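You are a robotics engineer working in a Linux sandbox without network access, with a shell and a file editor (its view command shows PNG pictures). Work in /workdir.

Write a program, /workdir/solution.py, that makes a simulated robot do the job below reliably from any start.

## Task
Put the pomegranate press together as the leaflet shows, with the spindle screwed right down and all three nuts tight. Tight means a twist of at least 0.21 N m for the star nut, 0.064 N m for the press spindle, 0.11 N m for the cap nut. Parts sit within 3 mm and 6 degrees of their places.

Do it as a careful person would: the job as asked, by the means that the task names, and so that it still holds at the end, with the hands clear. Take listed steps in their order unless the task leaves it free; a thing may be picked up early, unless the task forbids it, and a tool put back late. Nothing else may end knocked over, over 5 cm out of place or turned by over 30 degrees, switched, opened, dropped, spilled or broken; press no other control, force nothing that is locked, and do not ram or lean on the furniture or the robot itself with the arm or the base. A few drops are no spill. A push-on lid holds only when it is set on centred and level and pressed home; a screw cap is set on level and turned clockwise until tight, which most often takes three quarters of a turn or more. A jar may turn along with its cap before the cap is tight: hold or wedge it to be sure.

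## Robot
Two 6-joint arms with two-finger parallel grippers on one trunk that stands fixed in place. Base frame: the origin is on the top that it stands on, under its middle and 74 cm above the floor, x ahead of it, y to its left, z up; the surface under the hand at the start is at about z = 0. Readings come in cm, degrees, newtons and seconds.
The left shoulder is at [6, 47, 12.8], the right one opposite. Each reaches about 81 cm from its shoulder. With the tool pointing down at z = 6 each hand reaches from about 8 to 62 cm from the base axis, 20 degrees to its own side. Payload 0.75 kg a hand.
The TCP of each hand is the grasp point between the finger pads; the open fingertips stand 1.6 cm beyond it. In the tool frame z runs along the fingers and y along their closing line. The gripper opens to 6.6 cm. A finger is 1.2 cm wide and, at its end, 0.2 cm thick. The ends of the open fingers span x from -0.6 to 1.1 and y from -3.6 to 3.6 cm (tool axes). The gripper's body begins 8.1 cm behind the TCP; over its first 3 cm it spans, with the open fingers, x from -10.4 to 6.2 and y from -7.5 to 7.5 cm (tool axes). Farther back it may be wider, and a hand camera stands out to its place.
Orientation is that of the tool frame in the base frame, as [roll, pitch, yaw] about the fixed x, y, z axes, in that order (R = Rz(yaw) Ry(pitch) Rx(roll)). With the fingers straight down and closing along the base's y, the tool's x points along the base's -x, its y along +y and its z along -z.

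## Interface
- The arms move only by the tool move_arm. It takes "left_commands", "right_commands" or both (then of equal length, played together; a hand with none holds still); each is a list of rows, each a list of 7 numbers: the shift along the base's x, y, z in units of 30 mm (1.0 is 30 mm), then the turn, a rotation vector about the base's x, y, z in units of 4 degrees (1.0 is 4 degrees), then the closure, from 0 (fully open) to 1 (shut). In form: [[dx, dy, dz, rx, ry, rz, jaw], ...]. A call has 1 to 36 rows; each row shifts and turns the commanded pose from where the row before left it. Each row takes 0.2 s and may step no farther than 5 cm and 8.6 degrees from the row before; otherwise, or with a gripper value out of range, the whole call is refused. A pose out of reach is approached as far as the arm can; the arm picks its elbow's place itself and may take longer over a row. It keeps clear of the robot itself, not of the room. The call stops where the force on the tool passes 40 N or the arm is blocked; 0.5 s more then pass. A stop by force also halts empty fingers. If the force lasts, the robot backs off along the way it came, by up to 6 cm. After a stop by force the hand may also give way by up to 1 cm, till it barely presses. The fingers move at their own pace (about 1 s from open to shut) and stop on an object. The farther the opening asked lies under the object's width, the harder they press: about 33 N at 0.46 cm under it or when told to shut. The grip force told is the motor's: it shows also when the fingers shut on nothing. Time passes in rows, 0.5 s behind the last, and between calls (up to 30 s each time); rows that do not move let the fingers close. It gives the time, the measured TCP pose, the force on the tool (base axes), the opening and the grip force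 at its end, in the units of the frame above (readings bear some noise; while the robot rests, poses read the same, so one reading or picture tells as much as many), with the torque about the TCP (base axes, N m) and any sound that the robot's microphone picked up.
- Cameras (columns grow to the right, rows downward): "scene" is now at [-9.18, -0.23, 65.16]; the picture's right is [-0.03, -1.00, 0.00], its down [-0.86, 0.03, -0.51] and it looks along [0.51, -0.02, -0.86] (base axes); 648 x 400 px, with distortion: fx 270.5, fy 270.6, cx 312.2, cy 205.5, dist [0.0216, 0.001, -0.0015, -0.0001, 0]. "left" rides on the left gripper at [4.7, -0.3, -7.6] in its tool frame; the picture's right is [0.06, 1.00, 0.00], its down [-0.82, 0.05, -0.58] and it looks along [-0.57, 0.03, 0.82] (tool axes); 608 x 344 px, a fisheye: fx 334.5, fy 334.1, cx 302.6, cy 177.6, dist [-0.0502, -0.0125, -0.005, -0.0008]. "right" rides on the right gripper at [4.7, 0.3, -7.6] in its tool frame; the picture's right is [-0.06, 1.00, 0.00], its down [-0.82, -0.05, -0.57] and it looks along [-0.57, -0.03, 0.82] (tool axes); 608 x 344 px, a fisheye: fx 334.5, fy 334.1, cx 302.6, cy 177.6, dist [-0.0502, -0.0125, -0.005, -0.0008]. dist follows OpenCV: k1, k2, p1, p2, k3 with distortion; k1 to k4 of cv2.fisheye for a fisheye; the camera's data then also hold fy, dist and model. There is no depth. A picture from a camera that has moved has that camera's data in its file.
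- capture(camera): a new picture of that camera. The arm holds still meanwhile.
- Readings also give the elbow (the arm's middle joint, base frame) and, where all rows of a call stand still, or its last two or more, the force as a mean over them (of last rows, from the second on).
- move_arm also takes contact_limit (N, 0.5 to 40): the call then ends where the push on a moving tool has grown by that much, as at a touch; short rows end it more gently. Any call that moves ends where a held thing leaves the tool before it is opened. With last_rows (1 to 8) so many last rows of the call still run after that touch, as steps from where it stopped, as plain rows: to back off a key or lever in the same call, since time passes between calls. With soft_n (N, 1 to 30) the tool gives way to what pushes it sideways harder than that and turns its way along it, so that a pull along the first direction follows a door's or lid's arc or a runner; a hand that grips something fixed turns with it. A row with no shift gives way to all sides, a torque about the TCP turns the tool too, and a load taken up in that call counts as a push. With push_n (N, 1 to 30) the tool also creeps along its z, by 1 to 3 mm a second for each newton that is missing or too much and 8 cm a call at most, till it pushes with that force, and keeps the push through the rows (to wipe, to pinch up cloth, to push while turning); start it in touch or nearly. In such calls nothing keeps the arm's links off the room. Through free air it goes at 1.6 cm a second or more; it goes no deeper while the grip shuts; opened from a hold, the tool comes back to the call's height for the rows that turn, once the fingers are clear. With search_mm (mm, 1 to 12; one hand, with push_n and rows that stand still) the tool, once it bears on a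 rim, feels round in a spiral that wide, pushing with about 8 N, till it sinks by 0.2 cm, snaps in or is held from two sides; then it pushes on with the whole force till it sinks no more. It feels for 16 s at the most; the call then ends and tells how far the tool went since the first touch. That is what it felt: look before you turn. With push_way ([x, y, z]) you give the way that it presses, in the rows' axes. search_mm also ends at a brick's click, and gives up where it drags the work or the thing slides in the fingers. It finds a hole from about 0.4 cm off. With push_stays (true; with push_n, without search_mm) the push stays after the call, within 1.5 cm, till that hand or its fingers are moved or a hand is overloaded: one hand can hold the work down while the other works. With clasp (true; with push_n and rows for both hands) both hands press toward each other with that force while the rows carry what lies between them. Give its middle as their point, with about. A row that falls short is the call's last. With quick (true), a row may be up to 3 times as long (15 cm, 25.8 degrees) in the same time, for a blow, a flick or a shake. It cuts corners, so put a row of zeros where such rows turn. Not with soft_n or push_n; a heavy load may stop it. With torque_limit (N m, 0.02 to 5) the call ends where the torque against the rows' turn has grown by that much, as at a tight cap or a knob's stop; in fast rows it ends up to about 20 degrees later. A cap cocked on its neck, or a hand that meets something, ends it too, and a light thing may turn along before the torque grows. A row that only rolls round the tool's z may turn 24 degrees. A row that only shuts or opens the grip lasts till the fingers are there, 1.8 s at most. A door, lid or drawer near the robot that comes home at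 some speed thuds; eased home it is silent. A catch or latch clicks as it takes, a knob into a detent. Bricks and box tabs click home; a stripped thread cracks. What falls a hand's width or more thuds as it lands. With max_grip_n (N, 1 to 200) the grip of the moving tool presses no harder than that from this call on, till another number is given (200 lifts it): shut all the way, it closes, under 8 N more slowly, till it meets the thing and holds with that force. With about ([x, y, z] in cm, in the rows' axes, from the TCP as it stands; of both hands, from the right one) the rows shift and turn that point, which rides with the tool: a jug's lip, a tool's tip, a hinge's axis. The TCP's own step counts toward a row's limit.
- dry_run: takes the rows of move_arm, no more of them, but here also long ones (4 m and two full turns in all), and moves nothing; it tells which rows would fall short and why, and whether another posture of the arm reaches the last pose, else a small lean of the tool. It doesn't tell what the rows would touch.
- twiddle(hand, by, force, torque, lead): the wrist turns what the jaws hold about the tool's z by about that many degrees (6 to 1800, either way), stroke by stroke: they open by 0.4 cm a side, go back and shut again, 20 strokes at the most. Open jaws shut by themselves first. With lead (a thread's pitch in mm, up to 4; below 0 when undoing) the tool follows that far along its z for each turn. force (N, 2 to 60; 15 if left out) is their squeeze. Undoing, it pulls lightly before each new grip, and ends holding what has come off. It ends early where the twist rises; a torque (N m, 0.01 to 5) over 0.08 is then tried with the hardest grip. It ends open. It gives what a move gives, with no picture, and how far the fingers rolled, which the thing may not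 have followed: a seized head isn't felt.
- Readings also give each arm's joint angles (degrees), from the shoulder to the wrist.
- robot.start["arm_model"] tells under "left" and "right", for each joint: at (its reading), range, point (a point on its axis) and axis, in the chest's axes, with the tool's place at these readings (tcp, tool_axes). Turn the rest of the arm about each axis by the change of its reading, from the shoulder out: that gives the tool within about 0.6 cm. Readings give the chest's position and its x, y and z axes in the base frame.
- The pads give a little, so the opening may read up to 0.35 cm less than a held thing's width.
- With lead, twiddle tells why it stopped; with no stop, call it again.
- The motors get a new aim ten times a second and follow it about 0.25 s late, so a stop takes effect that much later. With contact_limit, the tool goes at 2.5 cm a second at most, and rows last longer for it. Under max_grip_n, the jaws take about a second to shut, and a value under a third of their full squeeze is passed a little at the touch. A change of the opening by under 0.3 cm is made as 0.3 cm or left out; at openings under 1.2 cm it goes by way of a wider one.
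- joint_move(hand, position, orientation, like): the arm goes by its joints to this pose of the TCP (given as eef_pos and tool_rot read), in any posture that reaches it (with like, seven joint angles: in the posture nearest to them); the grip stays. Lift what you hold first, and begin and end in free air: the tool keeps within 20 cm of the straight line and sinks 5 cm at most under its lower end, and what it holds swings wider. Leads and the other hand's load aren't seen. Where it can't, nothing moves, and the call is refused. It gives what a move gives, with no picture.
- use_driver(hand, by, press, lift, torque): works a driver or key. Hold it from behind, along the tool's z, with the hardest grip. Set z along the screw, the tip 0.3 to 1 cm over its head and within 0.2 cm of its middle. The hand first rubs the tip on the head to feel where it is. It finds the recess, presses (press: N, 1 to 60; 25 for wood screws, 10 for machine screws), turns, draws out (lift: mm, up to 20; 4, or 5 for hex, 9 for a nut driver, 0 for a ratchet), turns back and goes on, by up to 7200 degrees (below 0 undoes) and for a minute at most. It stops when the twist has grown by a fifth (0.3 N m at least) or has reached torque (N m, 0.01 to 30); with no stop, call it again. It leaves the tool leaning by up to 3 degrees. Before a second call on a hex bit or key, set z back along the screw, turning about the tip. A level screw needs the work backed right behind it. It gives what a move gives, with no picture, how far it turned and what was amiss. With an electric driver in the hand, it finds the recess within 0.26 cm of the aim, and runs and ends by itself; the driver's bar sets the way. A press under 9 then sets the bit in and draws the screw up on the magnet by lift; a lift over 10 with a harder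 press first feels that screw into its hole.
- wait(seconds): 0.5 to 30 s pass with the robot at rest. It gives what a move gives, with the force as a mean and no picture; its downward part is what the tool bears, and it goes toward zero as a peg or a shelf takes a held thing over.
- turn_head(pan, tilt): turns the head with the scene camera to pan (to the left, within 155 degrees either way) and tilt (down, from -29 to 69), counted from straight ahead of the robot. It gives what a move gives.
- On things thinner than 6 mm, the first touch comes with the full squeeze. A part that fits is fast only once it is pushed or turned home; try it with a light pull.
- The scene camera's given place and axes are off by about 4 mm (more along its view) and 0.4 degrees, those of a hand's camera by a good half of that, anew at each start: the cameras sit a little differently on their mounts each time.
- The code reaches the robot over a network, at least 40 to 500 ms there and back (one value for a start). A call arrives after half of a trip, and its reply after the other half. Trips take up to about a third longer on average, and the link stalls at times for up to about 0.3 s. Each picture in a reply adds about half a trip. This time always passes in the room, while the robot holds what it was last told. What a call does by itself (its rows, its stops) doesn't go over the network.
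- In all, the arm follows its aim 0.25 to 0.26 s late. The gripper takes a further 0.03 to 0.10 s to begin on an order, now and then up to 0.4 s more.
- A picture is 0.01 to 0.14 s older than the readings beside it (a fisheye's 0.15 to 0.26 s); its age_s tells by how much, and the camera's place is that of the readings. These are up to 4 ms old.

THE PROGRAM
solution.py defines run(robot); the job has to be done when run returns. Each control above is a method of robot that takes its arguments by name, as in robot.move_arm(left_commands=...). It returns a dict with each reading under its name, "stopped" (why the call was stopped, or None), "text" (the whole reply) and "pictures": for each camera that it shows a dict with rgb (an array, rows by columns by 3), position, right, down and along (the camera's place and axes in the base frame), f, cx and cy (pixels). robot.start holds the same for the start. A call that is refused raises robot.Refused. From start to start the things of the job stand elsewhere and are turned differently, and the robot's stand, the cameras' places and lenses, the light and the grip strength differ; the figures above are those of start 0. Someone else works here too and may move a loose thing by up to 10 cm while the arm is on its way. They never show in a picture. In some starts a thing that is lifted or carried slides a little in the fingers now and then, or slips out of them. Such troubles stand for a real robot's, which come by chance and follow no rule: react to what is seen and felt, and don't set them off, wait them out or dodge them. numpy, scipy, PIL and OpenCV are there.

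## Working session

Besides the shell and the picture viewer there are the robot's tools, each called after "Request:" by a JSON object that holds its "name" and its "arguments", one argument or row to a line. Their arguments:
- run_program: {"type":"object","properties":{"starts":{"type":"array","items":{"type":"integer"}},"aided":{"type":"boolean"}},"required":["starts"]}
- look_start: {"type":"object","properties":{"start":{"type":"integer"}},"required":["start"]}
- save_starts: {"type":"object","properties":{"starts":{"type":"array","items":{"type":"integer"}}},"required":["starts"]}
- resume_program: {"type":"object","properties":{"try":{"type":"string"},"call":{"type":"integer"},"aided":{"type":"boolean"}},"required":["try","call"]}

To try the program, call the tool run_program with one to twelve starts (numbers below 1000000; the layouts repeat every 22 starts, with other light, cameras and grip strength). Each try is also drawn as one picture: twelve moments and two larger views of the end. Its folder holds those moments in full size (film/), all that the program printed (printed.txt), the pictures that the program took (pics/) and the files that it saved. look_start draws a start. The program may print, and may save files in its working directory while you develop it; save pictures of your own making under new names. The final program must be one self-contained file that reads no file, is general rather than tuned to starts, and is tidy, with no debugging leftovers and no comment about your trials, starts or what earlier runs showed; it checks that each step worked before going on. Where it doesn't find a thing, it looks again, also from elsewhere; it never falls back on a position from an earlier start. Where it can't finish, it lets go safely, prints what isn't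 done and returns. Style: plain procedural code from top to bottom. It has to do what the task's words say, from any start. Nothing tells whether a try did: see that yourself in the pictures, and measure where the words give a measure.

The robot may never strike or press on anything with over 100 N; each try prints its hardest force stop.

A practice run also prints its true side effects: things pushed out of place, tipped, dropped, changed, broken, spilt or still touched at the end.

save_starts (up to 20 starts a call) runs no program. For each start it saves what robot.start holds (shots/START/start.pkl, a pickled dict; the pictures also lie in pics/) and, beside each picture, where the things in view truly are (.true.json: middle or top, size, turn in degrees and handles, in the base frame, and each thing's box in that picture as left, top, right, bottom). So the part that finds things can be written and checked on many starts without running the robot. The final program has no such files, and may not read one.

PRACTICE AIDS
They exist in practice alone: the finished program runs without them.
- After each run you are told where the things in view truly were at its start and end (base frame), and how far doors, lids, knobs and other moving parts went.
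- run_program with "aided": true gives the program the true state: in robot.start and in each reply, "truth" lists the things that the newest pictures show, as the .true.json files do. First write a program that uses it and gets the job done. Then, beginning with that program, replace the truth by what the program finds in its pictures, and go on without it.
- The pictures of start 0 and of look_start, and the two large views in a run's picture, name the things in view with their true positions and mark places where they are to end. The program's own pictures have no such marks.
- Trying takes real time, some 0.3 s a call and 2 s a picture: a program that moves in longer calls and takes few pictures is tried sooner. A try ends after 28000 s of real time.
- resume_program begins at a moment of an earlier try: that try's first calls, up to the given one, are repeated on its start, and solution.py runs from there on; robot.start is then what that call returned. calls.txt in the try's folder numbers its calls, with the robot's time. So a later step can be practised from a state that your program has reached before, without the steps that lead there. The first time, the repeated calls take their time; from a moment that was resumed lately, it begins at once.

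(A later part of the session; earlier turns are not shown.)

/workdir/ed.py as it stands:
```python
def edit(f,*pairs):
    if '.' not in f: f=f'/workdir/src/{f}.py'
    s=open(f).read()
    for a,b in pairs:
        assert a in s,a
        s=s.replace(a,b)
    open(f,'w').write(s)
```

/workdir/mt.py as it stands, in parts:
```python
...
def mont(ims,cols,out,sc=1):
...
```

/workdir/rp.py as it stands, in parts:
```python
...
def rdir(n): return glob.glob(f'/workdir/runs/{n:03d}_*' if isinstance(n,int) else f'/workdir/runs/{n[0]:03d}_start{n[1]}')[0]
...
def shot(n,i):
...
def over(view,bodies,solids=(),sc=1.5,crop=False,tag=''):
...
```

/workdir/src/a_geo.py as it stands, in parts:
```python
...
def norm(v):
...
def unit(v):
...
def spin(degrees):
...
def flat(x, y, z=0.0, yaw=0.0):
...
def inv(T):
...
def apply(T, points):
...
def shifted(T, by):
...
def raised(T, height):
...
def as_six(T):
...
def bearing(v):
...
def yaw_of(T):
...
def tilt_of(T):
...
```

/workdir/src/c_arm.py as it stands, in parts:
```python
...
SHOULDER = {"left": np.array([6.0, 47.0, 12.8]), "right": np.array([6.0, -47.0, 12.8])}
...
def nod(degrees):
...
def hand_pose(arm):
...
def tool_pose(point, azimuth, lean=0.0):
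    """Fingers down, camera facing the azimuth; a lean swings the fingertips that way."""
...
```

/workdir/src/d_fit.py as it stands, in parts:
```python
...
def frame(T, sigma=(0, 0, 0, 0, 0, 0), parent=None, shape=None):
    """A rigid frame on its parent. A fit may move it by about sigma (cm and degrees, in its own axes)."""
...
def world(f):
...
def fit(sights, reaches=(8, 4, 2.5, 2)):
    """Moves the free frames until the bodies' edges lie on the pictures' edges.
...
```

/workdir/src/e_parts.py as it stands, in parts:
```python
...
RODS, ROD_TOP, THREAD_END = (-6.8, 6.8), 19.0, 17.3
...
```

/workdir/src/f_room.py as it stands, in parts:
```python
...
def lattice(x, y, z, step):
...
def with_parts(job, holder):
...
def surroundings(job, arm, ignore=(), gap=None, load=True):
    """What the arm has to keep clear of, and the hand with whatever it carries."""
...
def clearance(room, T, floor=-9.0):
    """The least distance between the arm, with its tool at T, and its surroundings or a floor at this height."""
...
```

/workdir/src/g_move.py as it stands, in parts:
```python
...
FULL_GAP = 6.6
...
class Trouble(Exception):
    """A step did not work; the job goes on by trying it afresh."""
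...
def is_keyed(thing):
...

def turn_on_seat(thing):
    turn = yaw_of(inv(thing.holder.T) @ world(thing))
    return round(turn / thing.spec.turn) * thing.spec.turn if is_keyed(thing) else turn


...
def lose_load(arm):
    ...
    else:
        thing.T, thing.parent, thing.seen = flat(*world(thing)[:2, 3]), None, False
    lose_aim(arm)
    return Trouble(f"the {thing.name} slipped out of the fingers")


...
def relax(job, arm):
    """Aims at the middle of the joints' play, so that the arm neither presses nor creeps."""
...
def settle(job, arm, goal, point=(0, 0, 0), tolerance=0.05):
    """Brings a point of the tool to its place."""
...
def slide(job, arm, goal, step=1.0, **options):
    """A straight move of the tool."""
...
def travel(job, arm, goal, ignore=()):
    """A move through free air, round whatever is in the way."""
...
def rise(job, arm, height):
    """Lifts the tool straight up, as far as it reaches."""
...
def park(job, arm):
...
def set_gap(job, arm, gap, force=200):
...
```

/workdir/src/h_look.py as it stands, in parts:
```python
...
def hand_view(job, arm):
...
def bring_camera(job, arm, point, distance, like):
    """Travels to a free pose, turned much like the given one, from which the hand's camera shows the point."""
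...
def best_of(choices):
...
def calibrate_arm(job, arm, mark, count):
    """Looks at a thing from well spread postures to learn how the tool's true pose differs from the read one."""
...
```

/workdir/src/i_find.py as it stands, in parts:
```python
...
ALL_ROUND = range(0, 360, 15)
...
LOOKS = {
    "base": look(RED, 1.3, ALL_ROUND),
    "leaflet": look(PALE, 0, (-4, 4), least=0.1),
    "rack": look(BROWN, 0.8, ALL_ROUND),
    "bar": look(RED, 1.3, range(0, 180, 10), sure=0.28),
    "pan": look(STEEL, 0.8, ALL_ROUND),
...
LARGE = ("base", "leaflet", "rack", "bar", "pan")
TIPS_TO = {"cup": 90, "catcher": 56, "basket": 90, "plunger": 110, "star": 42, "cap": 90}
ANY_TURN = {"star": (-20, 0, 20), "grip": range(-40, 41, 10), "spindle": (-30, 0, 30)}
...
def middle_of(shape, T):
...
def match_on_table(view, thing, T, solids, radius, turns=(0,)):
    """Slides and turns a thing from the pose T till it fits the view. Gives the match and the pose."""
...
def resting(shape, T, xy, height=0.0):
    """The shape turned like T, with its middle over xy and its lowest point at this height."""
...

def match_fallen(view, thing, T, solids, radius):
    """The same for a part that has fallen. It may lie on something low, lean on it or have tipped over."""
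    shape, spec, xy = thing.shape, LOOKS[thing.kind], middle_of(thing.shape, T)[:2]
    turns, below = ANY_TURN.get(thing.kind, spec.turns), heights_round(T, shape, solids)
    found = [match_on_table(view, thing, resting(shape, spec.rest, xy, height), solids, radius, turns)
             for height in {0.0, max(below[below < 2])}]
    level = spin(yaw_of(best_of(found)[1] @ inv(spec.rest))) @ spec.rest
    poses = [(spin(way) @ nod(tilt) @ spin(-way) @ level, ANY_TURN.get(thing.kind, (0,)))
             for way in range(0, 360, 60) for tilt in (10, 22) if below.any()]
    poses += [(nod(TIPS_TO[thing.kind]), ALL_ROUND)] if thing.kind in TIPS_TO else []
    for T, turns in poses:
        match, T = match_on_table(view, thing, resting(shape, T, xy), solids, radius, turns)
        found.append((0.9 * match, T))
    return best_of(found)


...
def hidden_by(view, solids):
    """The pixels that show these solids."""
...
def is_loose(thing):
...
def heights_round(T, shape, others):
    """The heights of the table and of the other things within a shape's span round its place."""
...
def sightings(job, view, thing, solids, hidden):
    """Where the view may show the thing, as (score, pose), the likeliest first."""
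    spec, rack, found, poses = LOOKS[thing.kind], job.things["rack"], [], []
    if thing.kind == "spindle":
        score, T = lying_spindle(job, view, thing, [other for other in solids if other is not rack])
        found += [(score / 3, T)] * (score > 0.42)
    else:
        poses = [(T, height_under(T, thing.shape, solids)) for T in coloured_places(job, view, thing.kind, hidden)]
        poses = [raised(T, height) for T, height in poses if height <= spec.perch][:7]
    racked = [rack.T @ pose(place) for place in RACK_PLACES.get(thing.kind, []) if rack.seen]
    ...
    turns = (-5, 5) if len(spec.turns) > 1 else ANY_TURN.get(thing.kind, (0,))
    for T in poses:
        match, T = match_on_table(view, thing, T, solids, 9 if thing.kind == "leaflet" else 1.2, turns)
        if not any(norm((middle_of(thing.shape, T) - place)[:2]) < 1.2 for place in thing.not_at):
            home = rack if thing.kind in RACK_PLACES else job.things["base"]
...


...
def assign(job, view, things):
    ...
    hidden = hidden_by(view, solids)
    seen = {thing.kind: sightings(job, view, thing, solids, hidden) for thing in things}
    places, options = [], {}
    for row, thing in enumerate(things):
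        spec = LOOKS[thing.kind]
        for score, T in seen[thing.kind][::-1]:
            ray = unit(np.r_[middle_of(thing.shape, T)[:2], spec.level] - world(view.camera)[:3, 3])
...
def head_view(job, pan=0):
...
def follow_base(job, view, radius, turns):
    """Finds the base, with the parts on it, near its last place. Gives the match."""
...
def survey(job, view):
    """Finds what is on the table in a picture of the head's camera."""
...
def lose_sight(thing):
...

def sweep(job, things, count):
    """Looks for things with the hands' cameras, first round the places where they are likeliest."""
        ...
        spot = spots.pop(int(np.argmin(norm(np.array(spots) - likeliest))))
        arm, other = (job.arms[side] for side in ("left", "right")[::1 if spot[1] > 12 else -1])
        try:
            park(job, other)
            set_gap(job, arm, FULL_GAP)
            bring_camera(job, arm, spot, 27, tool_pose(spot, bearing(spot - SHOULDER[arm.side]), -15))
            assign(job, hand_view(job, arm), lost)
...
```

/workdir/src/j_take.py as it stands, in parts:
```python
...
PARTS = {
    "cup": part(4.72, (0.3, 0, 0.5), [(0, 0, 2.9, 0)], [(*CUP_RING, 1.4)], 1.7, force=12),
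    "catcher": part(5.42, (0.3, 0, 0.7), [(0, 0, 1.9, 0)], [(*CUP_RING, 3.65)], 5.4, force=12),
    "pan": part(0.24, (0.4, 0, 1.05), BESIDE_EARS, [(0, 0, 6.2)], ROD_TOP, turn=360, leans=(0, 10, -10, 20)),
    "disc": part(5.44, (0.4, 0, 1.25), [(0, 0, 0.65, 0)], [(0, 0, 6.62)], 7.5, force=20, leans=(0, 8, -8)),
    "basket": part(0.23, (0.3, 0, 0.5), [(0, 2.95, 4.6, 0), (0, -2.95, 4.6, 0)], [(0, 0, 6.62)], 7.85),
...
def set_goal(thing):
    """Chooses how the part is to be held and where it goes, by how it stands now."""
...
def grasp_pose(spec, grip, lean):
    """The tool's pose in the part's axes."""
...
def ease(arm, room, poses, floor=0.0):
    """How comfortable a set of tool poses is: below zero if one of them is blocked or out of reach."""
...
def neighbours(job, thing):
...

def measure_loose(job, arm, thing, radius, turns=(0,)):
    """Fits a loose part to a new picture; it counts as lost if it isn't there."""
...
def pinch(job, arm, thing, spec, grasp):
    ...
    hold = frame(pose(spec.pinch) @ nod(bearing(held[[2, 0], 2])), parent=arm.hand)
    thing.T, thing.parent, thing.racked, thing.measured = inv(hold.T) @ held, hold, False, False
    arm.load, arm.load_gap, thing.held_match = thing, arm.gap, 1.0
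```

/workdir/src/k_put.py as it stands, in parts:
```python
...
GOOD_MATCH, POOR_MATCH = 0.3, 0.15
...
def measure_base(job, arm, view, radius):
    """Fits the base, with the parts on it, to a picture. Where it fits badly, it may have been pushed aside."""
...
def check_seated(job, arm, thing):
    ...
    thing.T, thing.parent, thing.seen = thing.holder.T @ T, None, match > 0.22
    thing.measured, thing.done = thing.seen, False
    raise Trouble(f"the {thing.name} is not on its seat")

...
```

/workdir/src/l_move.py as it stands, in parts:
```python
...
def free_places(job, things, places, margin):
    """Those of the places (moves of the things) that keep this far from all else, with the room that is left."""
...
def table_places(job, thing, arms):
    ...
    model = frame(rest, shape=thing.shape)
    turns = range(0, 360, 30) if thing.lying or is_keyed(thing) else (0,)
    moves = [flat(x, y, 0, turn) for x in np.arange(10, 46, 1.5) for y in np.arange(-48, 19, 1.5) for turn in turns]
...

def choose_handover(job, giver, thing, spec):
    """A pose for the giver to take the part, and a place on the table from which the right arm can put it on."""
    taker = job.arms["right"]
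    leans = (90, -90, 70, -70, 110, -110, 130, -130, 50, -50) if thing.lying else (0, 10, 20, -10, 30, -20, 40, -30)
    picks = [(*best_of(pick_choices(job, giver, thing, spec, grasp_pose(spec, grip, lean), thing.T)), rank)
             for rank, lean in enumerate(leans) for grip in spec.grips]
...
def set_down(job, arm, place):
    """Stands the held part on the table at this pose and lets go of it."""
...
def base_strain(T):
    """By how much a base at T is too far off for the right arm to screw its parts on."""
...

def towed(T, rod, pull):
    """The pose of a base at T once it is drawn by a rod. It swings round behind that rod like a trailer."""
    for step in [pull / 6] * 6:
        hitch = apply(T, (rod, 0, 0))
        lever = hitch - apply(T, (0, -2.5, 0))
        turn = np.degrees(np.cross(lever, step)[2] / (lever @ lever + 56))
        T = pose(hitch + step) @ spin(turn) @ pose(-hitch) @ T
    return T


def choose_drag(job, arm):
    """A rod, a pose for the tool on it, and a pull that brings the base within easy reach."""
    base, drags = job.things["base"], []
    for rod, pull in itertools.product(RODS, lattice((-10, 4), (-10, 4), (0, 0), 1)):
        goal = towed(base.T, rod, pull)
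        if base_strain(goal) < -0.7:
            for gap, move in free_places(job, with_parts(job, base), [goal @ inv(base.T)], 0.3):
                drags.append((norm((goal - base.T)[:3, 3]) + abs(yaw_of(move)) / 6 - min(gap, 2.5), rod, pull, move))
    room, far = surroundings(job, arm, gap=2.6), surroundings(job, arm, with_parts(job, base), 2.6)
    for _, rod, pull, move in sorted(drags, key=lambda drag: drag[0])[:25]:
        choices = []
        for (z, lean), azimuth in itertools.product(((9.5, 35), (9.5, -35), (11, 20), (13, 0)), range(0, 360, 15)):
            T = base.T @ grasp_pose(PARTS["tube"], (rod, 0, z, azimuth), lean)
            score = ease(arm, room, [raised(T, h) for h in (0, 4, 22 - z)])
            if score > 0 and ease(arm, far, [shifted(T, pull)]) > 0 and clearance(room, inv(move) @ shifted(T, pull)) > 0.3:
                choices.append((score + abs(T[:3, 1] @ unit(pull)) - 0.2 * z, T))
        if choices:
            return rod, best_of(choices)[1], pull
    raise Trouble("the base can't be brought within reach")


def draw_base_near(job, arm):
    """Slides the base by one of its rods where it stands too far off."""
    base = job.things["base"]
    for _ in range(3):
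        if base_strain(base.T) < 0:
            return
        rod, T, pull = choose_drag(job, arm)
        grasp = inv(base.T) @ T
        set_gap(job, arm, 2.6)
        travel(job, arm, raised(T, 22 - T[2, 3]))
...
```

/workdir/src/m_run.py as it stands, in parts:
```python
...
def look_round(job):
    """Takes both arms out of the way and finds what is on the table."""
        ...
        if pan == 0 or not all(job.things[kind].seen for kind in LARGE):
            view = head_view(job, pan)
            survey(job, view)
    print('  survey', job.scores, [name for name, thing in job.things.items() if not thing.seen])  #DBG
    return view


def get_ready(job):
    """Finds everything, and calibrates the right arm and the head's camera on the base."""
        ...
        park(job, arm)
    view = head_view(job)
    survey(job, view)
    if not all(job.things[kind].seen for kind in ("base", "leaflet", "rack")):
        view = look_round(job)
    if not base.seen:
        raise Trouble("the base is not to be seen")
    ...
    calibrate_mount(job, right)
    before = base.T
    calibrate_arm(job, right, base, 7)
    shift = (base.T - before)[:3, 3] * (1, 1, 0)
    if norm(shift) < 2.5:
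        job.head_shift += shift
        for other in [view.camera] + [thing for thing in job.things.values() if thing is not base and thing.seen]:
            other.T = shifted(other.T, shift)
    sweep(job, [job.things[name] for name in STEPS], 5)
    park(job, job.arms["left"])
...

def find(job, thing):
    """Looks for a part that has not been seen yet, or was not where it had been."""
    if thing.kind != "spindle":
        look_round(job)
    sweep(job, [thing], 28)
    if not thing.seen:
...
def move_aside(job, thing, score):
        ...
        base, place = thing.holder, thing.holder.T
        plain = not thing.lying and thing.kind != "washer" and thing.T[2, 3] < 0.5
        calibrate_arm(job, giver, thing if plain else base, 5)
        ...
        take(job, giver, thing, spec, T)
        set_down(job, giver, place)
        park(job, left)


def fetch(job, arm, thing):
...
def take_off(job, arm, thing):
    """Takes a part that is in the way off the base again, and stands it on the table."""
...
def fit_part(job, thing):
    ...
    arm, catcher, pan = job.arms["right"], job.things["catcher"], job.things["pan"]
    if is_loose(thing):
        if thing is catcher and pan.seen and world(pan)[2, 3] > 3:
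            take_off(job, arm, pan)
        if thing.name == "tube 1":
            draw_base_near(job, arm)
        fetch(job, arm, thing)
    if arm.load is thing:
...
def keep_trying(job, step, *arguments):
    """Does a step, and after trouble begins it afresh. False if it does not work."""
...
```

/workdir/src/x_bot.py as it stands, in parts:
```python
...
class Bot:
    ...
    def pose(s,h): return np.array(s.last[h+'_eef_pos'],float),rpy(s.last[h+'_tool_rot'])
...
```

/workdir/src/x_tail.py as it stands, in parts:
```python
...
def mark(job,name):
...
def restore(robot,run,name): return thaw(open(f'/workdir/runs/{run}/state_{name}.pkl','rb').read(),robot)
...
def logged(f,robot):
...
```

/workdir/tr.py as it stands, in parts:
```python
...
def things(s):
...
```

```bash
cd /workdir; cp -r src old/src_034; cat > /tmp/e1.py <<'EOF'
from ed import edit
edit('g_move',('''        thing.T, thing.parent, thing.seen = flat(*world(thing)[:2, 3]), None, False
''','''        thing.T, thing.parent, thing.seen = flat(*world(thing)[:2, 3]), None, False
        thing.fallen = may_lie_askew(thing)
'''),
('''def turn_on_seat(thing):''','''def may_lie_askew(thing):
    return thing.kind not in ("spindle", "washer")


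def turn_on_seat(thing):'''))
edit('i_find',
('''def match_fallen(view, thing, T, solids, radius):
    """The same for a part that has fallen. It may lie on something low, lean on it or have tipped over."""
    shape, spec, xy = thing.shape, LOOKS[thing.kind], middle_of(thing.shape, T)[:2]
    turns, below = ANY_TURN.get(thing.kind, spec.turns), heights_round(T, shape, solids)
    found = [match_on_table(view, thing, resting(shape, spec.rest, xy, height), solids, radius, turns)
             for height in {0.0, max(below[below < 2])}]
    level = spin(yaw_of(best_of(found)[1] @ inv(spec.rest))) @ spec.rest
    poses = [(spin(way) @ nod(tilt) @ spin(-way) @ level, ANY_TURN.get(thing.kind, (0,)))
             for way in range(0, 360, 60) for tilt in (10, 22) if below.any()]
    poses += [(nod(TIPS_TO[thing.kind]), ALL_ROUND)] if thing.kind in TIPS_TO else []
    for T, turns in poses:
        match, T = match_on_table(view, thing, resting(shape, T, xy), solids, radius, turns)
        found.append((0.9 * match, T))
    return best_of(found)
''','''def is_level(thing, T):
    return min(tilt_of(T), tilt_of(T @ inv(LOOKS[thing.kind].rest))) < 4


def fallen_poses(view, thing, T, solids, radius):
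    """Matches and poses for a part that has fallen, the best first. It may lie on something, lean on it or have tipped."""
    shape, spec, xy = thing.shape, LOOKS[thing.kind], middle_of(thing.shape, T)[:2]
    turns, below = ANY_TURN.get(thing.kind, spec.turns), heights_round(T, shape, solids)
    found = [match_on_table(view, thing, resting(shape, spec.rest, xy, height), solids, radius, turns)
             for height in {0.0, max(below[below < LOW])}]
    level = spin(yaw_of(best_of(found)[1] @ inv(spec.rest))) @ spec.rest
    poses = [(spin(way) @ nod(tilt) @ spin(-way) @ level, ANY_TURN.get(thing.kind, (0,)))
             for way in range(0, 360, 60) for tilt in (10, 22) if below.any()]
    poses += [(nod(TIPS_TO[thing.kind]), ALL_ROUND)] if thing.kind in TIPS_TO else []
    found += [match_on_table(view, thing, resting(shape, T, xy), solids, radius, turns) for T, turns in poses]
    found.append(match_on_table(view, thing, T, solids, radius))
    return sorted([(match * (1 if is_level(thing, T) else 0.85), T) for match, T in found], key=lambda fit: -fit[0])
'''),
('''TIPS_TO =''','''LOW = 2.0
TIPS_TO ='''),
('''    if thing.kind == "spindle":
        score, T = lying_spindle''','''    if thing.fallen:
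        hidden = hidden_by(view, [other for other in solids if other is not rack and other is not thing.holder])
    if thing.kind == "spindle":
        score, T = lying_spindle'''),
('''if height <= spec.perch][:7]''','''if height <= (LOW if thing.fallen else spec.perch)][:7]'''),
('''    for T in poses:
        match, T = match_on_table(view, thing, T, solids, 9 if thing.kind == "leaflet" else 1.2, turns)
''','''    for rank, T in enumerate(poses):
        if thing.fallen and rank < 3:
            match, T = fallen_poses(view, thing, T, solids, 1.5)[0]
        else:
            match, T = match_on_table(view, thing, T, solids, 9 if thing.kind == "leaflet" else 1.2, turns)
'''),
('''    seen = {thing.kind: sightings(job, view, thing, solids, hidden) for thing in things}
''',''),
('''seen[thing.kind][::-1]''','''sightings(job, view, thing, solids, hidden)[::-1]'''),
('''def sweep(job, things, count):''','''def looking_arm(job, point):
    """The arm for a look at this point, with its fingers and the other arm out of the way."""
    arm, other = (job.arms[side] for side in ("left", "right")[::1 if point[1] > 12 else -1])
    park(job, other)
    set_gap(job, arm, FULL_GAP)
    return arm


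def sweep(job, things, count):'''),
('''        arm, other = (job.arms[side] for side in ("left", "right")[::1 if spot[1] > 12 else -1])
        try:
            park(job, other)
            set_gap(job, arm, FULL_GAP)
''','''        try:
            arm = looking_arm(job, spot)
'''))
edit('j_take',
('''def measure_loose(job''','''def examine(job, thing):
    """Finds out from two sides how a part that has fallen lies."""
    middle, others, views, found = middle_of(thing.shape, thing.T), neighbours(job, thing), [], []
    arm, rest = looking_arm(job, middle), LOOKS[thing.kind].rest
    for side in (-45, 45):
        bring_camera(job, arm, middle, 18, tool_pose(middle, bearing(middle - SHOULDER[arm.side]) + side))
        views.append(hand_view(job, arm))
    park(job, job.arms["left"])
    for view, second in (views, views[::-1]):
        for match, T in fallen_poses(view, thing, thing.T, others, 2.8)[:4]:
            found.append((np.sqrt(match * match_on_table(second, thing, T, others, 0.8)[0]), T))
    match, T = best_of(found)
    print('  examined', round(match, 2), middle_of(thing.shape, T), round(tilt_of(T)), [(round(m, 2), round(tilt_of(U))) for m, U in found])  #DBG
    if match < 0.8 * LOOKS[thing.kind].sure:
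        raise lose_sight(thing)
    standing = T @ inv(rest)
    thing.fallen, thing.measured = tilt_of(standing) > 4 or standing[2, 3] > 0.5, True
    thing.T = T if thing.fallen else flat(*standing[:2, 3], 0, yaw_of(standing)) @ rest


def measure_loose(job'''),
('''    thing.T, thing.parent, thing.racked, thing.measured = inv(hold.T) @ held, hold, False, False
''','''    thing.T, thing.parent = inv(hold.T) @ held, hold
    thing.racked = thing.measured = thing.fallen = False
'''))
edit('k_put',('''    thing.measured, thing.done = thing.seen, False
''','''    thing.measured, thing.fallen, thing.done = thing.seen, may_lie_askew(thing) and not thing.seen, False
'''))
edit('l_move',
('''    turns = range(0, 360, 30) if thing.lying or is_keyed(thing) else (0,)''','''    turns = range(0, 360, 30) if tilt_of(rest) > 45 or is_keyed(thing) else (0,)'''),
('''def choose_handover(job, giver, thing, spec):
    """A pose for the giver to take the part, and a place on the table from which the right arm can put it on."""
    taker = job.arms["right"]
    leans = (90, -90, 70, -70, 110, -110, 130, -130, 50, -50) if thing.lying else (0, 10, 20, -10, 30, -20, 40, -30)
''','''def leans_to_move(thing):
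    """Leans of the tool against the part's axis. One that has tipped over is taken so that it can be stood up."""
    if thing.lying and tilt_of(LOOKS[thing.kind].rest) > 45:
        return 90, -90, 70, -70, 110, -110, 130, -130, 50, -50
    if tilt_of(thing.T) > 25:
        return [sign * (tilt_of(thing.T) / 2 + more) for more in (0, 6, -6, 14, -14) for sign in (1, -1)]
    return 0, 10, 20, -10, 30, -20, 40, -30


def choose_handover(job, giver, thing, spec):
    """A pose for the giver to take the part, and a place on the table from which the right arm can put it on."""
    taker, leans = job.arms["right"], leans_to_move(thing)
'''))
s=open('/workdir/src/l_move.py').read()
s=s[:s.index('def towed(')]+'''def towed(T, rod, pull):
    """The pose of a base at T once it is drawn by a rod. It swings round behind that rod like a trailer."""
    for step in [pull / 6] * 6:
        hitch = apply(T, (rod, 0, 0))
        lever = hitch - apply(T, (0, -2.5, 0))
        turn = np.degrees(np.cross(lever, step)[2] / (lever @ lever + 56)) if rod else 0
        T = pose(hitch + step) @ spin(turn) @ pose(-hitch) @ T
    return T


def drag_grasps(job):
    """The opening for a hold that slides the base, and such holds for each rod. The bar, once it is on, counts as rod 0."""
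    if is_loose(job.things["bar"]):
        ways = list(itertools.product(((9.5, 35), (9.5, -35), (11, 20), (13, 0)), range(0, 360, 15)))
        return 3.2, {rod: [grasp_pose(PARTS["tube"], (rod, 0, z, azimuth), lean) for (z, lean), azimuth in ways] for rod in RODS}
    ways = itertools.product((0, -3.9, 3.9), (0, 180), (0, 15, -15, 30, -30))
    return 5.2, {0: [grasp_pose(PARTS["bar"], (x, 0, 17.0, azimuth), lean) for x, azimuth, lean in ways]}


def clear_above(T):
    return raised(T, max(22 - T[2, 3], 6))


def choose_drag(job, arm):
    """An opening, a rod, a pose for the tool on it, and a pull that brings the base within easy reach; or None."""
    base, drags = job.things["base"], []
    opening, grasps = drag_grasps(job)
    for rod, pull in itertools.product(grasps, lattice((-14, 6), (-14, 6), (0, 0), 1)):
        goal = towed(base.T, rod, pull)
        if base_strain(goal) < -0.7:
            for gap, move in free_places(job, with_parts(job, base), [goal @ inv(base.T)], 0.3):
                drags.append((norm((goal - base.T)[:3, 3]) + abs(yaw_of(move)) / 6 - min(gap, 2.5), rod, pull, move))
    room = surroundings(job, arm, [job.things["bar"]] * (0 in grasps), opening)
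    far = surroundings(job, arm, with_parts(job, base), opening)
    for _, rod, pull, move in sorted(drags, key=lambda drag: drag[0])[:25]:
        choices = []
        for T in base.T @ grasps[rod]:
            score = ease(arm, room, [T, raised(T, 4), clear_above(T)])
            if score > 0 and ease(arm, far, [shifted(T, pull)]) > 0 and clearance(room, inv(move) @ shifted(T, pull)) > 0.3:
                choices.append((score + abs(T[:3, 1] @ unit(pull)) - 0.2 * T[2, 3], T))
        if choices:
            return opening, rod, best_of(choices)[1], pull
    return None


def draw_base_near(job, arm, leeway):
    """Slides the base nearer where it stands too far off by more than the leeway."""
    base = job.things["base"]
    for _ in range(3):
        drag = base_strain(base.T) > leeway and choose_drag(job, arm)
        if not drag:
            return
        opening, rod, T, pull = drag
        grasp = inv(base.T) @ T
        set_gap(job, arm, opening)
        travel(job, arm, clear_above(T))
        if measure_base(job, arm, hand_view(job, arm), 0.7) < POOR_MATCH:
            raise Trouble("the base is not where it was seen")
        T = base.T @ grasp
        slide(job, arm, T, 0.6)
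        settle(job, arm, T, tolerance=0.15)
        set_gap(job, arm, 0)
        slide(job, arm, shifted(T, pull + 0.5 * unit(pull)), 0.2)
        relax(job, arm)
        print('  dragged', rod, pull, as_six(base.T)[[0, 1, 5]], end=' ')  #DBG
        base.T = towed(base.T, rod, (hand_pose(arm) - T)[:3, 3] * (1, 1, 0))
        set_gap(job, arm, opening)
        rise(job, arm, (clear_above(T) - T)[2, 3])
        print(as_six(base.T)[[0, 1, 5]], end=' ')  #DBG
        match = follow_base(job, hand_view(job, arm), 2.5, range(-20, 21, 4))
        print(round(match, 2), as_six(base.T)[[0, 1, 5]], base_strain(base.T))  #DBG
        if match < 0.25:
            raise Trouble("the base is not where it was drawn")
'''
open('/workdir/src/l_move.py','w').write(s)
edit('m_run',
('''def get_ready(job):''','''def align_head(job, first):
    """Corrects the head's camera, which saw the base at this pose, by the arm's measure of it. Gives a new view."""
    base = job.things["base"]
    park(job, job.arms["right"])
    view, measured, base.T = head_view(job), base.T, first
    follow_base(job, view, 11, range(-24, 25, 6))
    print('  head again', (base.T - first)[:2, 3], (measured - base.T)[:2, 3])  #DBG
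    if norm((base.T - first)[:2, 3]) > 1:
        raise Trouble("the base has been moved")
    shift, base.T = (measured - base.T)[:3, 3] * (1, 1, 0), measured
    job.head_shift += shift
    for other in [view.camera] + [thing for thing in job.things.values() if thing is not base and thing.seen]:
        other.T = shifted(other.T, shift)
    return view


def get_ready(job):'''),
('''    view = head_view(job)
    survey(job, view)
    if not all(job.things[kind].seen for kind in ("base", "leaflet", "rack")):
        view = look_round(job)
''','''    survey(job, head_view(job))
    if not all(job.things[kind].seen for kind in ("base", "leaflet", "rack")):
        look_round(job)
'''),
('''            view = head_view(job, pan)
            survey(job, view)
    print('  survey', job.scores, [name for name, thing in job.things.items() if not thing.seen])  #DBG
    return view
''','''            survey(job, head_view(job, pan))
    print('  survey', job.scores, [name for name, thing in job.things.items() if not thing.seen])  #DBG
'''),
('''    before = base.T
    calibrate_arm(job, right, base, 7)
    shift = (base.T - before)[:3, 3] * (1, 1, 0)
    if norm(shift) < 2.5:
        job.head_shift += shift
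        for other in [view.camera] + [thing for thing in job.things.values() if thing is not base and thing.seen]:
            other.T = shifted(other.T, shift)
''','''    first = base.T
    calibrate_arm(job, right, base, 7)
    view = align_head(job, first)
'''),
('''plain = not thing.lying and thing.kind != "washer" and thing.T[2, 3] < 0.5''','''plain = not (thing.lying or thing.fallen or thing.kind == "washer") and thing.T[2, 3] < 0.5'''),
('''        set_down(job, giver, place)
        park(job, left)
''','''        set_down(job, giver, place)
        set_goal(thing)
        park(job, left)
'''),
('''        find(job, thing)
    set_goal(thing)
''','''        find(job, thing)
    if thing.fallen:
        examine(job, thing)
    set_goal(thing)
'''),
('''    if is_loose(thing):
        if thing is catcher and pan.seen and world(pan)[2, 3] > 3:
            take_off(job, arm, pan)
        if thing.name == "tube 1":
            draw_base_near(job, arm)
''','''    if arm.load is None:
        draw_base_near(job, arm, 0.7 if job.things["tube 1"].done else 0 if thing.name == "tube 1" else 6)
    if is_loose(thing):
        if thing is catcher and pan.seen and world(pan)[2, 3] > 3:
            take_off(job, arm, pan)
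'''))
EOF
PYTHONPATH=/workdir python /tmp/e1.py && python build.py dev && grep -n "RODS =\|ROD_TOP\|THREAD_END" src/e_parts.py | head; cat q33.py; grep -E "^Trouble|^  \? |!!|==" runs/034_start201/log.txt | head -30;  grep -E "^Trouble|^  \? |!!|==" runs/034_start216/log.txt | head -30; ls runs/034_start201/*.pkl runs/034_start216/*.pkl
```

```text
4:RODS, ROD_TOP, THREAD_END = (-6.8, 6.8), 19.0, 17.3
48:        add_lathe(shape, [(1.3, 1.4), (1, 2.4), (1, 6.2), (0.39, 6.2), (0.39, 18.8), (0.27, ROD_TOP), (0, ROD_TOP)], (x, 0))
50:        add_ring(shape, 0.27, ROD_TOP, (x, 0), 10)
54:        shape.posts += [(x, 0, 1, 6.2), (x, 0, 0.4, ROD_TOP)]
exec(open('rp.py').read())
import re,time
ims=[]
for st in eval(sys.argv[1]):
    run=(31,st)
    for l in open(rdir(run)+'/log.txt'):
        m=re.match(r'VIEW (.*?) (\d+) shot (\d+) (.*)',l)
        if not m or m[2]!='16' or m[4]=='None': continue
        c,tilt,yaw=eval(m[4]); c=np.array(c)
        if tilt>130: continue
        job,v,s=shot(run,int(m[3])); th=job.things[m[1]]; th.fallen=True
        B=job.robot.known.get('base'); others=[o for o in job.things.values() if o.seen and o is not th and norm(o.T[:3,3]-c)<25]
        t0=time.time(); T0=flat(*(c[:2]+np.random.default_rng(0).normal(0,.7,2)))
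        match,T=match_fallen(v,th,T0,others,2.8); mid=apply(T,(0,0,th.shape.corners[:,2].max()/2))
        ok=abs(tilt_of(T)-tilt)<7
        print(st,m[3],m[1],'true',c[2],tilt,'est',round(mid[2],1),round(tilt_of(T)),'dxy',(mid-c)[:2],round(match,2),f'{time.time()-t0:.1f}s','' if ok else 'BAD',flush=True)
        if not ok: ims.append(cv2.resize(over(v,[frame(T,shape=th.shape)],others,tag=f'{st} {m[3]} {m[1]} {tilt} {tilt_of(T):.0f}'),(456,258)))
if ims: mont(ims[:16],4,f'v/o{sys.argv[2]}.png')
== ready call 44 shot 15 t=126.3
Trouble: the cup is not where it was seen.
  ? call 46 shot 16 t 131.9 est [ 48.06 -20.72  -0.  ] [([53.4, -21.7, 0.0], 0)]
== cup call 80 shot 24 t=206.1
== catcher call 110 shot 31 t=266.5
== pan call 221 shot 61 t=492.2
== disc call 250 shot 68 t=549.7
== basket call 278 shot 75 t=606.1
== plunger call 352 shot 94 t=766.0
== tube 1 call 386 shot 100 t=852.5
== tube 2 call 417 shot 106 t=920.8
== bar call 446 shot 115 t=987.4
== washer 1 call 474 shot 123 t=1039.6
== washer 2 call 500 shot 131 t=1088.0
Trouble: the fingers did not close on the star 1.
  ? call 560 shot 140 t 1216.1 est [36.06 -8.35 18.45] [([33.3, -31.9, 0.0], 0), ([35.4, -8.2, 18.5], 0)]
Trouble: no free way to a pose.
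  ? call 570 shot 143 t 1246.6 est [39.   -5.37 18.17] [([33.3, -31.9, 0.0], 0), ([38.4, -5.2, 18.1], 0)]
Trouble: no free way to a pose.
  ? call 577 shot 146 t 1267.9 est [39.05 -5.33 18.18] [([33.3, -31.9, 0.0], 0), ([38.4, -5.2, 18.1], 0)]
Trouble: no free way to a pose.
  ? call 584 shot 149 t 1288.9 est [38.99 -5.34 18.17] [([33.3, -31.9, 0.0], 0), ([38.4, -5.2, 18.1], 0)]
Trouble: no free way to a pose.
  ? call 591 shot 152 t 1309.8 est [38.99 -5.38 18.06] [([33.3, -31.9, 0.0], 0), ([38.4, -5.2, 18.1], 0)]
Trouble: no free way to a pose.
  ? call 598 shot 155 t 1331.1 est [39.02 -5.36 18.16] [([33.3, -31.9, 0.0], 0), ([38.4, -5.2, 18.1], 0)]
Trouble: no free way to a pose.
  ? call 605 shot 158 t 1352.6 est [38.98 -5.35 18.18] [([33.3, -31.9, 0.0], 0), ([38.4, -5.2, 18.1], 0)]
Trouble: no free way to a pose.
  ? call 612 shot 161 t 1373.8 est [39.   -5.33 18.15] [([33.3, -31.9, 0.0], 0), ([38.4, -5.2, 18.1], 0)]
== ready call 37 shot 12 t=110.6
== cup call 63 shot 19 t=163.2
== catcher call 95 shot 26 t=221.2
  !! 162 move_arm stopped in row 10 (right hand): the held thing left the tool; the commanded pose is now the measured one []
Trouble: the pan slipped out of the fingers.
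  ? call 162 shot 41 t 388.8 est [16.44 -2.81  0.  ] [([13.3, -0.6, 0.0], 0)]
Trouble: the pan is not where it was seen.
  ? call 177 shot 45 t 440.7 est [15.92 -7.82  0.07] [([15.0, -6.3, 1.1], 8)]
Trouble: the pan is not where it was seen.
  ? call 186 shot 48 t 476.3 est [15.99 -6.86  0.04] [([15.0, -6.3, 1.1], 8)]
Trouble: the pan is not where it was seen.
  ? call 194 shot 51 t 508.7 est [15.06 -6.92 -0.03] [([15.0, -6.3, 1.1], 8)]
  !! 224 move_arm stopped in row 4 (right hand): the force on the tool passed its limit at 41 N (the readings are from after the stop); the commanded pose is now the measured one []
Trouble: the hand does not get to the pan.
  ? call 225 shot 62 t 606.9 est [15.06 -6.86  0.21] [([15.0, -6.2, 1.2], 9)]
  !! 247 move_arm stopped in row 4 (right hand): the force on the tool passed its limit at 40 N (the readings are from after the stop); the commanded pose is now the measured one []
Trouble: the pan is not where it was seen.
  ? call 248 shot 66 t 665.3 est [15.11 -6.28  0.2 ] [([15.0, -6.0, 1.2], 9)]
Trouble: the pan is not where it was seen.
  ? call 273 shot 75 t 757.2 est [15.7  -5.81  0.06] [([15.0, -5.9, 1.1], 8)]
Trouble: the pan is not where it was seen.
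  ? call 303 shot 87 t 862.0 est [15.36 -5.76  0.12] [([15.0, -5.9, 1.1], 8)]
runs/034_start201/data.pkl
runs/034_start201/state_bar.pkl
runs/034_start201/state_basket.pkl
runs/034_start201/state_catcher.pkl
runs/034_start201/state_cup.pkl
runs/034_start201/state_disc.pkl
runs/034_start201/state_pan.pkl
runs/034_start201/state_plunger.pkl
runs/034_start201/state_ready.pkl
runs/034_start201/state_t46.pkl
runs/034_start201/state_t560.pkl
runs/034_start201/state_t570.pkl
runs/034_start201/state_t577.pkl
runs/034_start201/state_t584.pkl
runs/034_start201/state_t591.pkl
runs/034_start201/state_t598.pkl
runs/034_start201/state_t605.pkl
runs/034_start201/state_t612.pkl
runs/034_start201/state_tube 1.pkl
runs/034_start201/state_tube 2.pkl
runs/034_start201/state_washer 1.pkl
runs/034_start201/state_washer 2.pkl
runs/034_start216/data.pkl
runs/034_start216/state_catcher.pkl
runs/034_start216/state_cup.pkl
runs/034_start216/state_ready.pkl
runs/034_start216/state_t162.pkl
runs/034_start216/state_t177.pkl
runs/034_start216/state_t186.pkl
runs/034_start216/state_t194.pkl
runs/034_start216/state_t225.pkl
runs/034_start216/state_t248.pkl
runs/034_start216/state_t273.pkl
runs/034_start216/state_t303.pkl
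```

```bash
cd /workdir; cat > q34.py <<'EOF'
exec(open('rp.py').read())
import re,time
ims=[]
def park(*a): pass
def bring_camera(*a): pass
def looking_arm(job,p): return job.arms['right']
_hv=hand_view
for st in eval(sys.argv[1]):
    run=(31,st); V={}
    for l in open(rdir(run)+'/log.txt'):
        m=re.match(r'VIEW (.*?) (\d+) shot (\d+) (.*)',l)
        if not m or m[2]!='16' or m[4]=='None': continue
        V.setdefault(m[1],[]).append((int(m[3]),eval(m[4])))
    for name,L in V.items():
        if len(L)<2: continue
        c,tilt,yaw=L[0][1]; c=np.array(c)
        if tilt>130: continue
        hand_view=_hv
        S=[shot(run,i) for i,_ in L]; job=S[0][0]; th=job.things[name]; th.fallen=True; th.seen=True
        th.T=flat(*(c[:2]+np.random.default_rng(0).normal(0,.7,2))); it=iter([s[1] for s in S]); hand_view=lambda *a: next(it)
        t0=time.time(); print(st,L[0][0],name,'true z',c[2],'tilt',tilt,end=' ')
        try: examine(job,th)
        except Trouble as t: print('   ',t); continue
        T=th.T; ok=abs(tilt_of(T)-tilt)<7
        print('      ',th.fallen,f'{time.time()-t0:.0f}s','' if ok else 'BAD',flush=True)
        if not ok: ims.append(cv2.resize(over(S[0][1],[frame(T,shape=th.shape)],[],tag=f'{st} {name} {tilt} {tilt_of(T):.0f}'),(456,258)))
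if ims: mont(ims[:16],4,f'v/o{sys.argv[2]}.png')
EOF
ls -d runs/031_*; nproc; (OMP_NUM_THREADS=1 python q34.py 'range(145,151)' 1 > v/a.txt 2>&1 & OMP_NUM_THREADS=1 python q34.py 'range(151,157)' 2 > v/b.txt 2>&1; wait); cat v/a.txt v/b.txt | awk '{printf "%s", $0; if ($0 ~ /^   /) print ""}' | sed 's/  */ /g' | cut -c1-190
```

```text
runs/031_start145
runs/031_start146
runs/031_start147
runs/031_start148
runs/031_start149
runs/031_start150
runs/031_start151
runs/031_start152
runs/031_start153
runs/031_start154
runs/031_start155
runs/031_start156
2
145 63 bar true z 0.9 tilt 0 examined 0.48 [19.13 -2.73 0.83] 1 [(0.46, 1), (0.44, 8), (0.42, 8), (0.3, 18), (0.48, 1), (0.48, 2), (0.43, 2), (0.41, 4)] False 8s 
147 23 star 1 true z 1.2 tilt 42 examined 0.3 [ 31. -22.77 1.56] 40 [(0.3, 40), (0.25, 1), (0.17, 2), (0.27, 2), (0.26, 1), (0.3, 40)] True 2s 
147 30 cup true z 2.0 tilt 0 examined 0.38 [ 12.84 -17.97 1.77] 1 [(0.38, 1), (0.38, 1), (0.11, 90), (0.38, 1), (0.38, 1), (0.12, 89)] False 2s 
147 37 catcher true z 1.0 tilt 0 examined 0.48 [ 31.39 -36.14 0.95] 0 [(0.48, 1), (0.48, 1), (0.26, 55), (0.48, 0), (0.48, 0), (0.17, 58)] False 3s 
147 44 basket true z 3.1 tilt 90 examined 0.29 [ 7.2 -22.19 3.18] 89 [(0.29, 89), (0.13, 2), (0.13, 2), (0.18, 90), (0.13, 1), (0.13, 1)] True 3s 
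147 58 grip true z 0.6 tilt 0 examined 0.46 [9.61 0.79 0.98] 0 [(0.46, 0), (0.4, 1), (0.46, 0), (0.32, 2)] False 1s 
147 65 bar true z 2.0 tilt 7 examined 0.39 [9.68 4.84 1.94] 7 [(0.39, 7), (0.04, 0), (0.23, 4), (0.07, 2)] True 2s 
148 44 catcher true z 1.9 tilt 56 examined 0.14 [ 18.71 -13.08 1.25] 2 [(0.14, 2), (0.14, 2), (0.13, 56), (0.14, 1), (0.14, 1), (0.11, 62)] the catcher is not where it was seen
148 51 basket true z 2.8 tilt 0 examined 0.29 [ 34.48 -29.36 2.82] 1 [(0.29, 1), (0.29, 1), (0.29, 1), (0.22, 6), (0.29, 1), (0.29, 2), (0.29, 2), (0.24, 4)] False 6s 
148 58 star 2 true z 0.9 tilt 0 examined 0.46 [ 39.98 -35.58 1.04] 1 [(0.46, 1), (0.46, 1), (0.14, 43), (0.46, 1), (0.46, 1), (0.16, 41)] False 3s 
148 65 grip true z 0.6 tilt 0 examined 0.42 [ 41.45 -50.67 0.69] 0 [(0.42, 0), (0.38, 0), (0.42, 1), (0.38, 1)] False 1s 
149 44 catcher true z 1.0 tilt 0 examined 0.61 [ 8.93 -16.94 0.99] 1 [(0.61, 1), (0.61, 1), (0.6, 3), (0.6, 4), (0.61, 0), (0.61, 0), (0.61, 1), (0.61, 2)] False 3s 
149 51 plunger true z 2.9 tilt 0 examined 0.44 [22.16 -2.01 3.03] 1 [(0.44, 1), (0.44, 1), (0.11, 110), (0.44, 1), (0.44, 1), (0.08, 109)] False 3s 
149 58 basket true z 2.8 tilt 0 examined 0.45 [15.25 -8.87 2.82] 0 [(0.45, 0), (0.45, 0), (0.17, 89), (0.45, 0), (0.45, 0), (0.2, 91)] False 3s 
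149 65 star 2 true z 1.2 tilt 42 examined 0.22 [ 41.74 -24.85 0.89] 2 [(0.22, 2), (0.22, 1), (0.15, 43), (0.22, 2), (0.22, 2), (0.17, 43)] False 2s BAD
149 72 grip true z 0.6 tilt 0 examined 0.49 [ 38.84 -29.72 0.65] 0 [(0.49, 0), (0.44, 1), (0.49, 3), (0.41, 5)] False 1s 
149 79 bar true z 1.1 tilt 1 examined 0.4 [ 27.33 -52.92 1.11] 9 [(0.4, 9), (0.4, 9), (0.3, 10), (0.26, 10), (0.39, 6), (0.33, 7), (0.23, 6), (0.32, 12)] True 5s BAD
150 33 star 1 true z 0.9 tilt 0 examined 0.51 [ 17.11 -11.48 1.11] 1 [(0.51, 1), (0.28, 43), (0.25, 1), (0.51, 1), (0.3, 42), (0.21, 1)] False 3s 
150 47 catcher true z 1.0 tilt 0 examined 0.56 [ 38.5 -44.03 0.91] 0 [(0.21, 51), (0.56, 0), (0.56, 0), (0.56, 0), (0.56, 0), (0.22, 55)] False 3s 
150 54 plunger true z 1.8 tilt 110 examined 0.43 [ 22.7 -21.05 2.46] 111 [(0.43, 111), (0.08, 1), (0.08, 1), (0.43, 111), (0.12, 2), (0.12, 2)] True 4s 
150 61 basket true z 3.1 tilt 90 examined 0.34 [ 45.01 -14.77 2.94] 91 [(0.34, 91), (0.16, 1), (0.16, 1), (0.15, 10), (0.34, 90), (0.17, 0), (0.17, 0), (0.15, 22)] True 7s 
150 68 bar true z 2.3 tilt 0 examined 0.47 [ 37.3 -15.45 2.19] 0 [(0.47, 0), (0.47, 0), (0.47, 0), (0.47, 0), (0.47, 2), (0.47, 2), (0.47, 1), (0.47, 3)] True 5s 
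151 34 star 1 true z 0.9 tilt 0 examined 0.44 [ 26.98 -20.99 1.03] 1 [(0.44, 1), (0.38, 5), (0.39, 5), (0.38, 5), (0.44, 1), (0.36, 10), (0.32, 23), (0.39, 6)] False 5s 
151 41 cup true z 2.1 tilt 3 examined 0.42 [ 12.78 -13.16 2.1 ] 3 [(0.42, 3), (0.42, 3), (0.42, 3), (0.33, 7), (0.42, 3), (0.41, 3), (0.41, 3), (0.41, 3)] False 5s 
151 48 catcher true z 1.0 tilt 0 examined 0.59 [ 19.83 -28. 1.03] 0 [(0.59, 0), (0.59, 0), (0.19, 56), (0.59, 0), (0.59, 0), (0.2, 54)] False 3s 
151 56 basket true z 2.8 tilt 0 examined 0.43 [ 22.29 -24.22 2.8 ] 0 [(0.43, 0), (0.43, 0), (0.17, 87), (0.43, 1), (0.43, 1), (0.14, 90)] False 3s 
151 63 star 2 true z 0.9 tilt 0 examined 0.41 [ 36.01 -28.12 0.95] 1 [(0.41, 1), (0.41, 1), (0.36, 7), (0.36, 8), (0.41, 1), (0.4, 2), (0.36, 11), (0.32, 21)] False 6s 
151 70 grip true z 0.6 tilt 0 examined 0.44 [13.92 -3.1 0.81] 1 [(0.44, 1), (0.44, 1), (0.43, 3), (0.43, 3)] False 1s 
152 46 catcher true z 1.0 tilt 0 examined 0.59 [ 23.93 -20.35 1.06] 0 [(0.59, 0), (0.59, 0), (0.19, 56), (0.59, 0), (0.59, 0), (0.23, 54)] False 3s 
152 53 plunger true z 1.8 tilt 110 examined 0.44 [ 36.78 -46.26 2.27] 112 [(0.22, 108), (0.12, 3), (0.12, 3), (0.44, 112), (0.1, 1), (0.1, 1)] True 4s 
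152 60 basket true z 2.8 tilt 0 examined 0.4 [15.64 -4.62 2.81] 2 [(0.37, 2), (0.37, 2), (0.15, 91), (0.4, 2), (0.4, 2), (0.14, 89)] False 3s 
152 67 grip true z 0.6 tilt 0 examined 0.53 [ 13.65 -17.39 0.72] 0 [(0.53, 0), (0.49, 0), (0.53, 3), (0.49, 3)] False 1s 
153 27 star 1 true z 0.9 tilt 0 examined 0.51 [12.67 -7.6 0.86] 1 [(0.51, 1), (0.51, 1), (0.2, 41), (0.51, 3), (0.51, 3), (0.23, 41)] False 2s 
153 44 plunger true z 1.8 tilt 110 examined 0.41 [25.27 -6.1 2.27] 112 [(0.41, 112), (0.13, 10), (0.14, 22), (0.11, 22), (0.38, 111), (0.15, 23), (0.1, 2), (0.08, 21)] True 5s 
153 51 basket true z 3.1 tilt 90 examined 0.34 [ 35.34 -31.76 3.14] 91 [(0.17, 1), (0.17, 1), (0.17, 1), (0.16, 91), (0.34, 91), (0.15, 1), (0.15, 1), (0.15, 1)] True 6s 
153 58 grip true z 0.6 tilt 0 examined 0.47 [15. 3.39 0.45] 3 [(0.47, 3), (0.45, 3), (0.44, 3), (0.42, 6), (0.47, 1), (0.47, 2), (0.42, 6), (0.42, 8)] False 8s 
153 65 bar true z 0.9 tilt 0 examined 0.51 [ 9.01 -2.83 0.56] 0 [(0.51, 0), (0.1, 1), (0.51, 2), (0.09, 0)] False 2s 
154 27 star 1 true z 0.9 tilt 0 examined 0.44 [ 35.8 -25.68 1.04] 1 [(0.44, 1), (0.17, 0), (0.19, 43), (0.44, 1), (0.21, 41), (0.17, 0)] False 3s 
154 41 catcher true z 2.4 tilt 0 examined 0.52 [ 21.89 -15.68 2.51] 0 [(0.52, 0), (0.34, 7), (0.33, 8), (0.33, 8), (0.52, 0), (0.25, 22), (0.24, 23), (0.21, 24)] True 7s 
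154 48 basket true z 2.8 tilt 0 examined 0.39 [ 16.23 -22.63 2.85] 0 [(0.39, 0), (0.39, 0), (0.15, 92), (0.39, 1), (0.39, 1), (0.14, 90)] False 4s 
154 64 bar true z 2.1 tilt 12 examined 0.41 [16.85 -8.65 2.25] 11 [(0.41, 11), (0.4, 11), (0.34, 14), (0.27, 6), (0.41, 11), (0.37, 12), (0.33, 9), (0.26, 11)] True 9s 
155 19 cap true z 1.1 tilt 87 examined 0.25 [ 14.93 -20.54 1.12] 91 [(0.25, 89), (0.25, 23), (0.21, 22), (0.21, 1), (0.21, 21), (0.24, 22), (0.25, 91), (0.21, 1)] True 3s 
155 33 cup true z 2.0 tilt 0 examined 0.45 [ 6.97 -10.38 1.85] 1 [(0.45, 1), (0.45, 1), (0.16, 90), (0.45, 1), (0.45, 1), (0.16, 88)] False 2s 
155 40 catcher true z 1.0 tilt 0 examined 0.54 [ 36.97 -21.91 1.11] 0 [(0.54, 0), (0.54, 0), (0.53, 1), (0.53, 1), (0.54, 1), (0.54, 1), (0.54, 1), (0.48, 4)] False 4s 
155 47 plunger true z 2.9 tilt 0 examined 0.5 [14.37 -1.45 2.65] 1 [(0.5, 1), (0.5, 1), (0.13, 111), (0.5, 2), (0.5, 2), (0.08, 112)] False 2s 
155 54 basket true z 3.1 tilt 90 examined 0.14 [ 40.9 -44.12 3.25] 90 [(0.13, 1), (0.13, 1), (0.14, 90), (0.13, 0), (0.13, 0), (0.11, 92)] the basket is not where it was seen
155 68 grip true z 0.6 tilt 0 examined 0.42 [ 37.46 -27.15 0.8 ] 0 [(0.42, 0), (0.39, 0), (0.39, 4), (0.35, 4)] False 1s 
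155 75 bar true z 3.3 tilt 22 examined 0.13 [ 9.57 -7.87 1.44] 1 [(0.12, 5), (0.05, 0), (0.13, 1), (0.05, 0)] the bar is not where it was seen
156 31 cap true z 0.9 tilt 0 examined 0.37 [ 33.56 -29.92 1.08] 1 [(0.37, 0), (0.37, 0), (0.35, 9), (0.29, 11), (0.37, 1), (0.37, 1), (0.36, 3), (0.32, 10)] False 2s 
156 45 cup true z 2.0 tilt 0 examined 0.45 [ 37.5 -10.87 1.87] 0 [(0.45, 0), (0.45, 0), (0.2, 89), (0.45, 0), (0.45, 0), (0.2, 89)] False 3s 
156 53 plunger true z 2.9 tilt 0 examined 0.42 [ 31.71 -14.85 2.91] 1 [(0.42, 1), (0.42, 1), (0.07, 111), (0.42, 1), (0.42, 1), (0.08, 109)] False 4s 
156 60 basket true z 2.8 tilt 0 examined 0.39 [15.01 -1.45 2.68] 0 [(0.39, 0), (0.39, 0), (0.14, 91), (0.39, 1), (0.39, 1), (0.13, 90)] False 3s 
156 67 star 2 true z 0.9 tilt 0 examined 0.48 [ 54.96 -35.95 1.02] 1 [(0.48, 1), (0.28, 1), (0.1, 43), (0.48, 1), (0.17, 40), (0.29, 1)] False 3s 
156 74 disc true z 0.6 tilt 0 examined 0.54 [16.49 -9.48 0.48] 1 [(0.54, 1), (0.54, 1), (0.53, 0), (0.53, 0)] False 0s 
156 81 bar true z 0.9 tilt 0 examined 0.42 [ 42.36 -30.79 0.76] 3 [(0.42, 0), (0.03, 0), (0.42, 3), (0.07, 0)] False 2s 
```

```bash
cd /workdir; cat > e11.py <<'EOF'
def exp(robot):
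    early=robot.start['time']<600
    job=restore(robot,*(('034_start216','t162') if early else ('034_start201','t560')))
    if early: job.things['pan'].fallen=True
    keep_trying(job,free_hands); look_round(job)
    for name in (['pan'] if early else ['star 1','star 2']):
        if not keep_trying(job,fit_part,job.things[name]): break
        mark(job,name)
    keep_trying(job,free_hands)
def run(robot): logged(exp,robot)
EOF
python build.py e11.py; sed -n '160,164p' runs/034_start216/calls.txt | cut -c1-100; sed -n '558,562p' runs/034_start201/calls.txt | cut -c1-100
```

```text
160 383.9 s move_arm
161 385.6 s move_arm
162 388.8 s move_arm
163 390.1 s move_arm
164 390.9 s joint_move
558 1211.1 s move_arm
559 1214.5 s move_arm
560 1216.1 s move_arm
561 1218.7 s move_arm
562 1226.6 s move_arm
```

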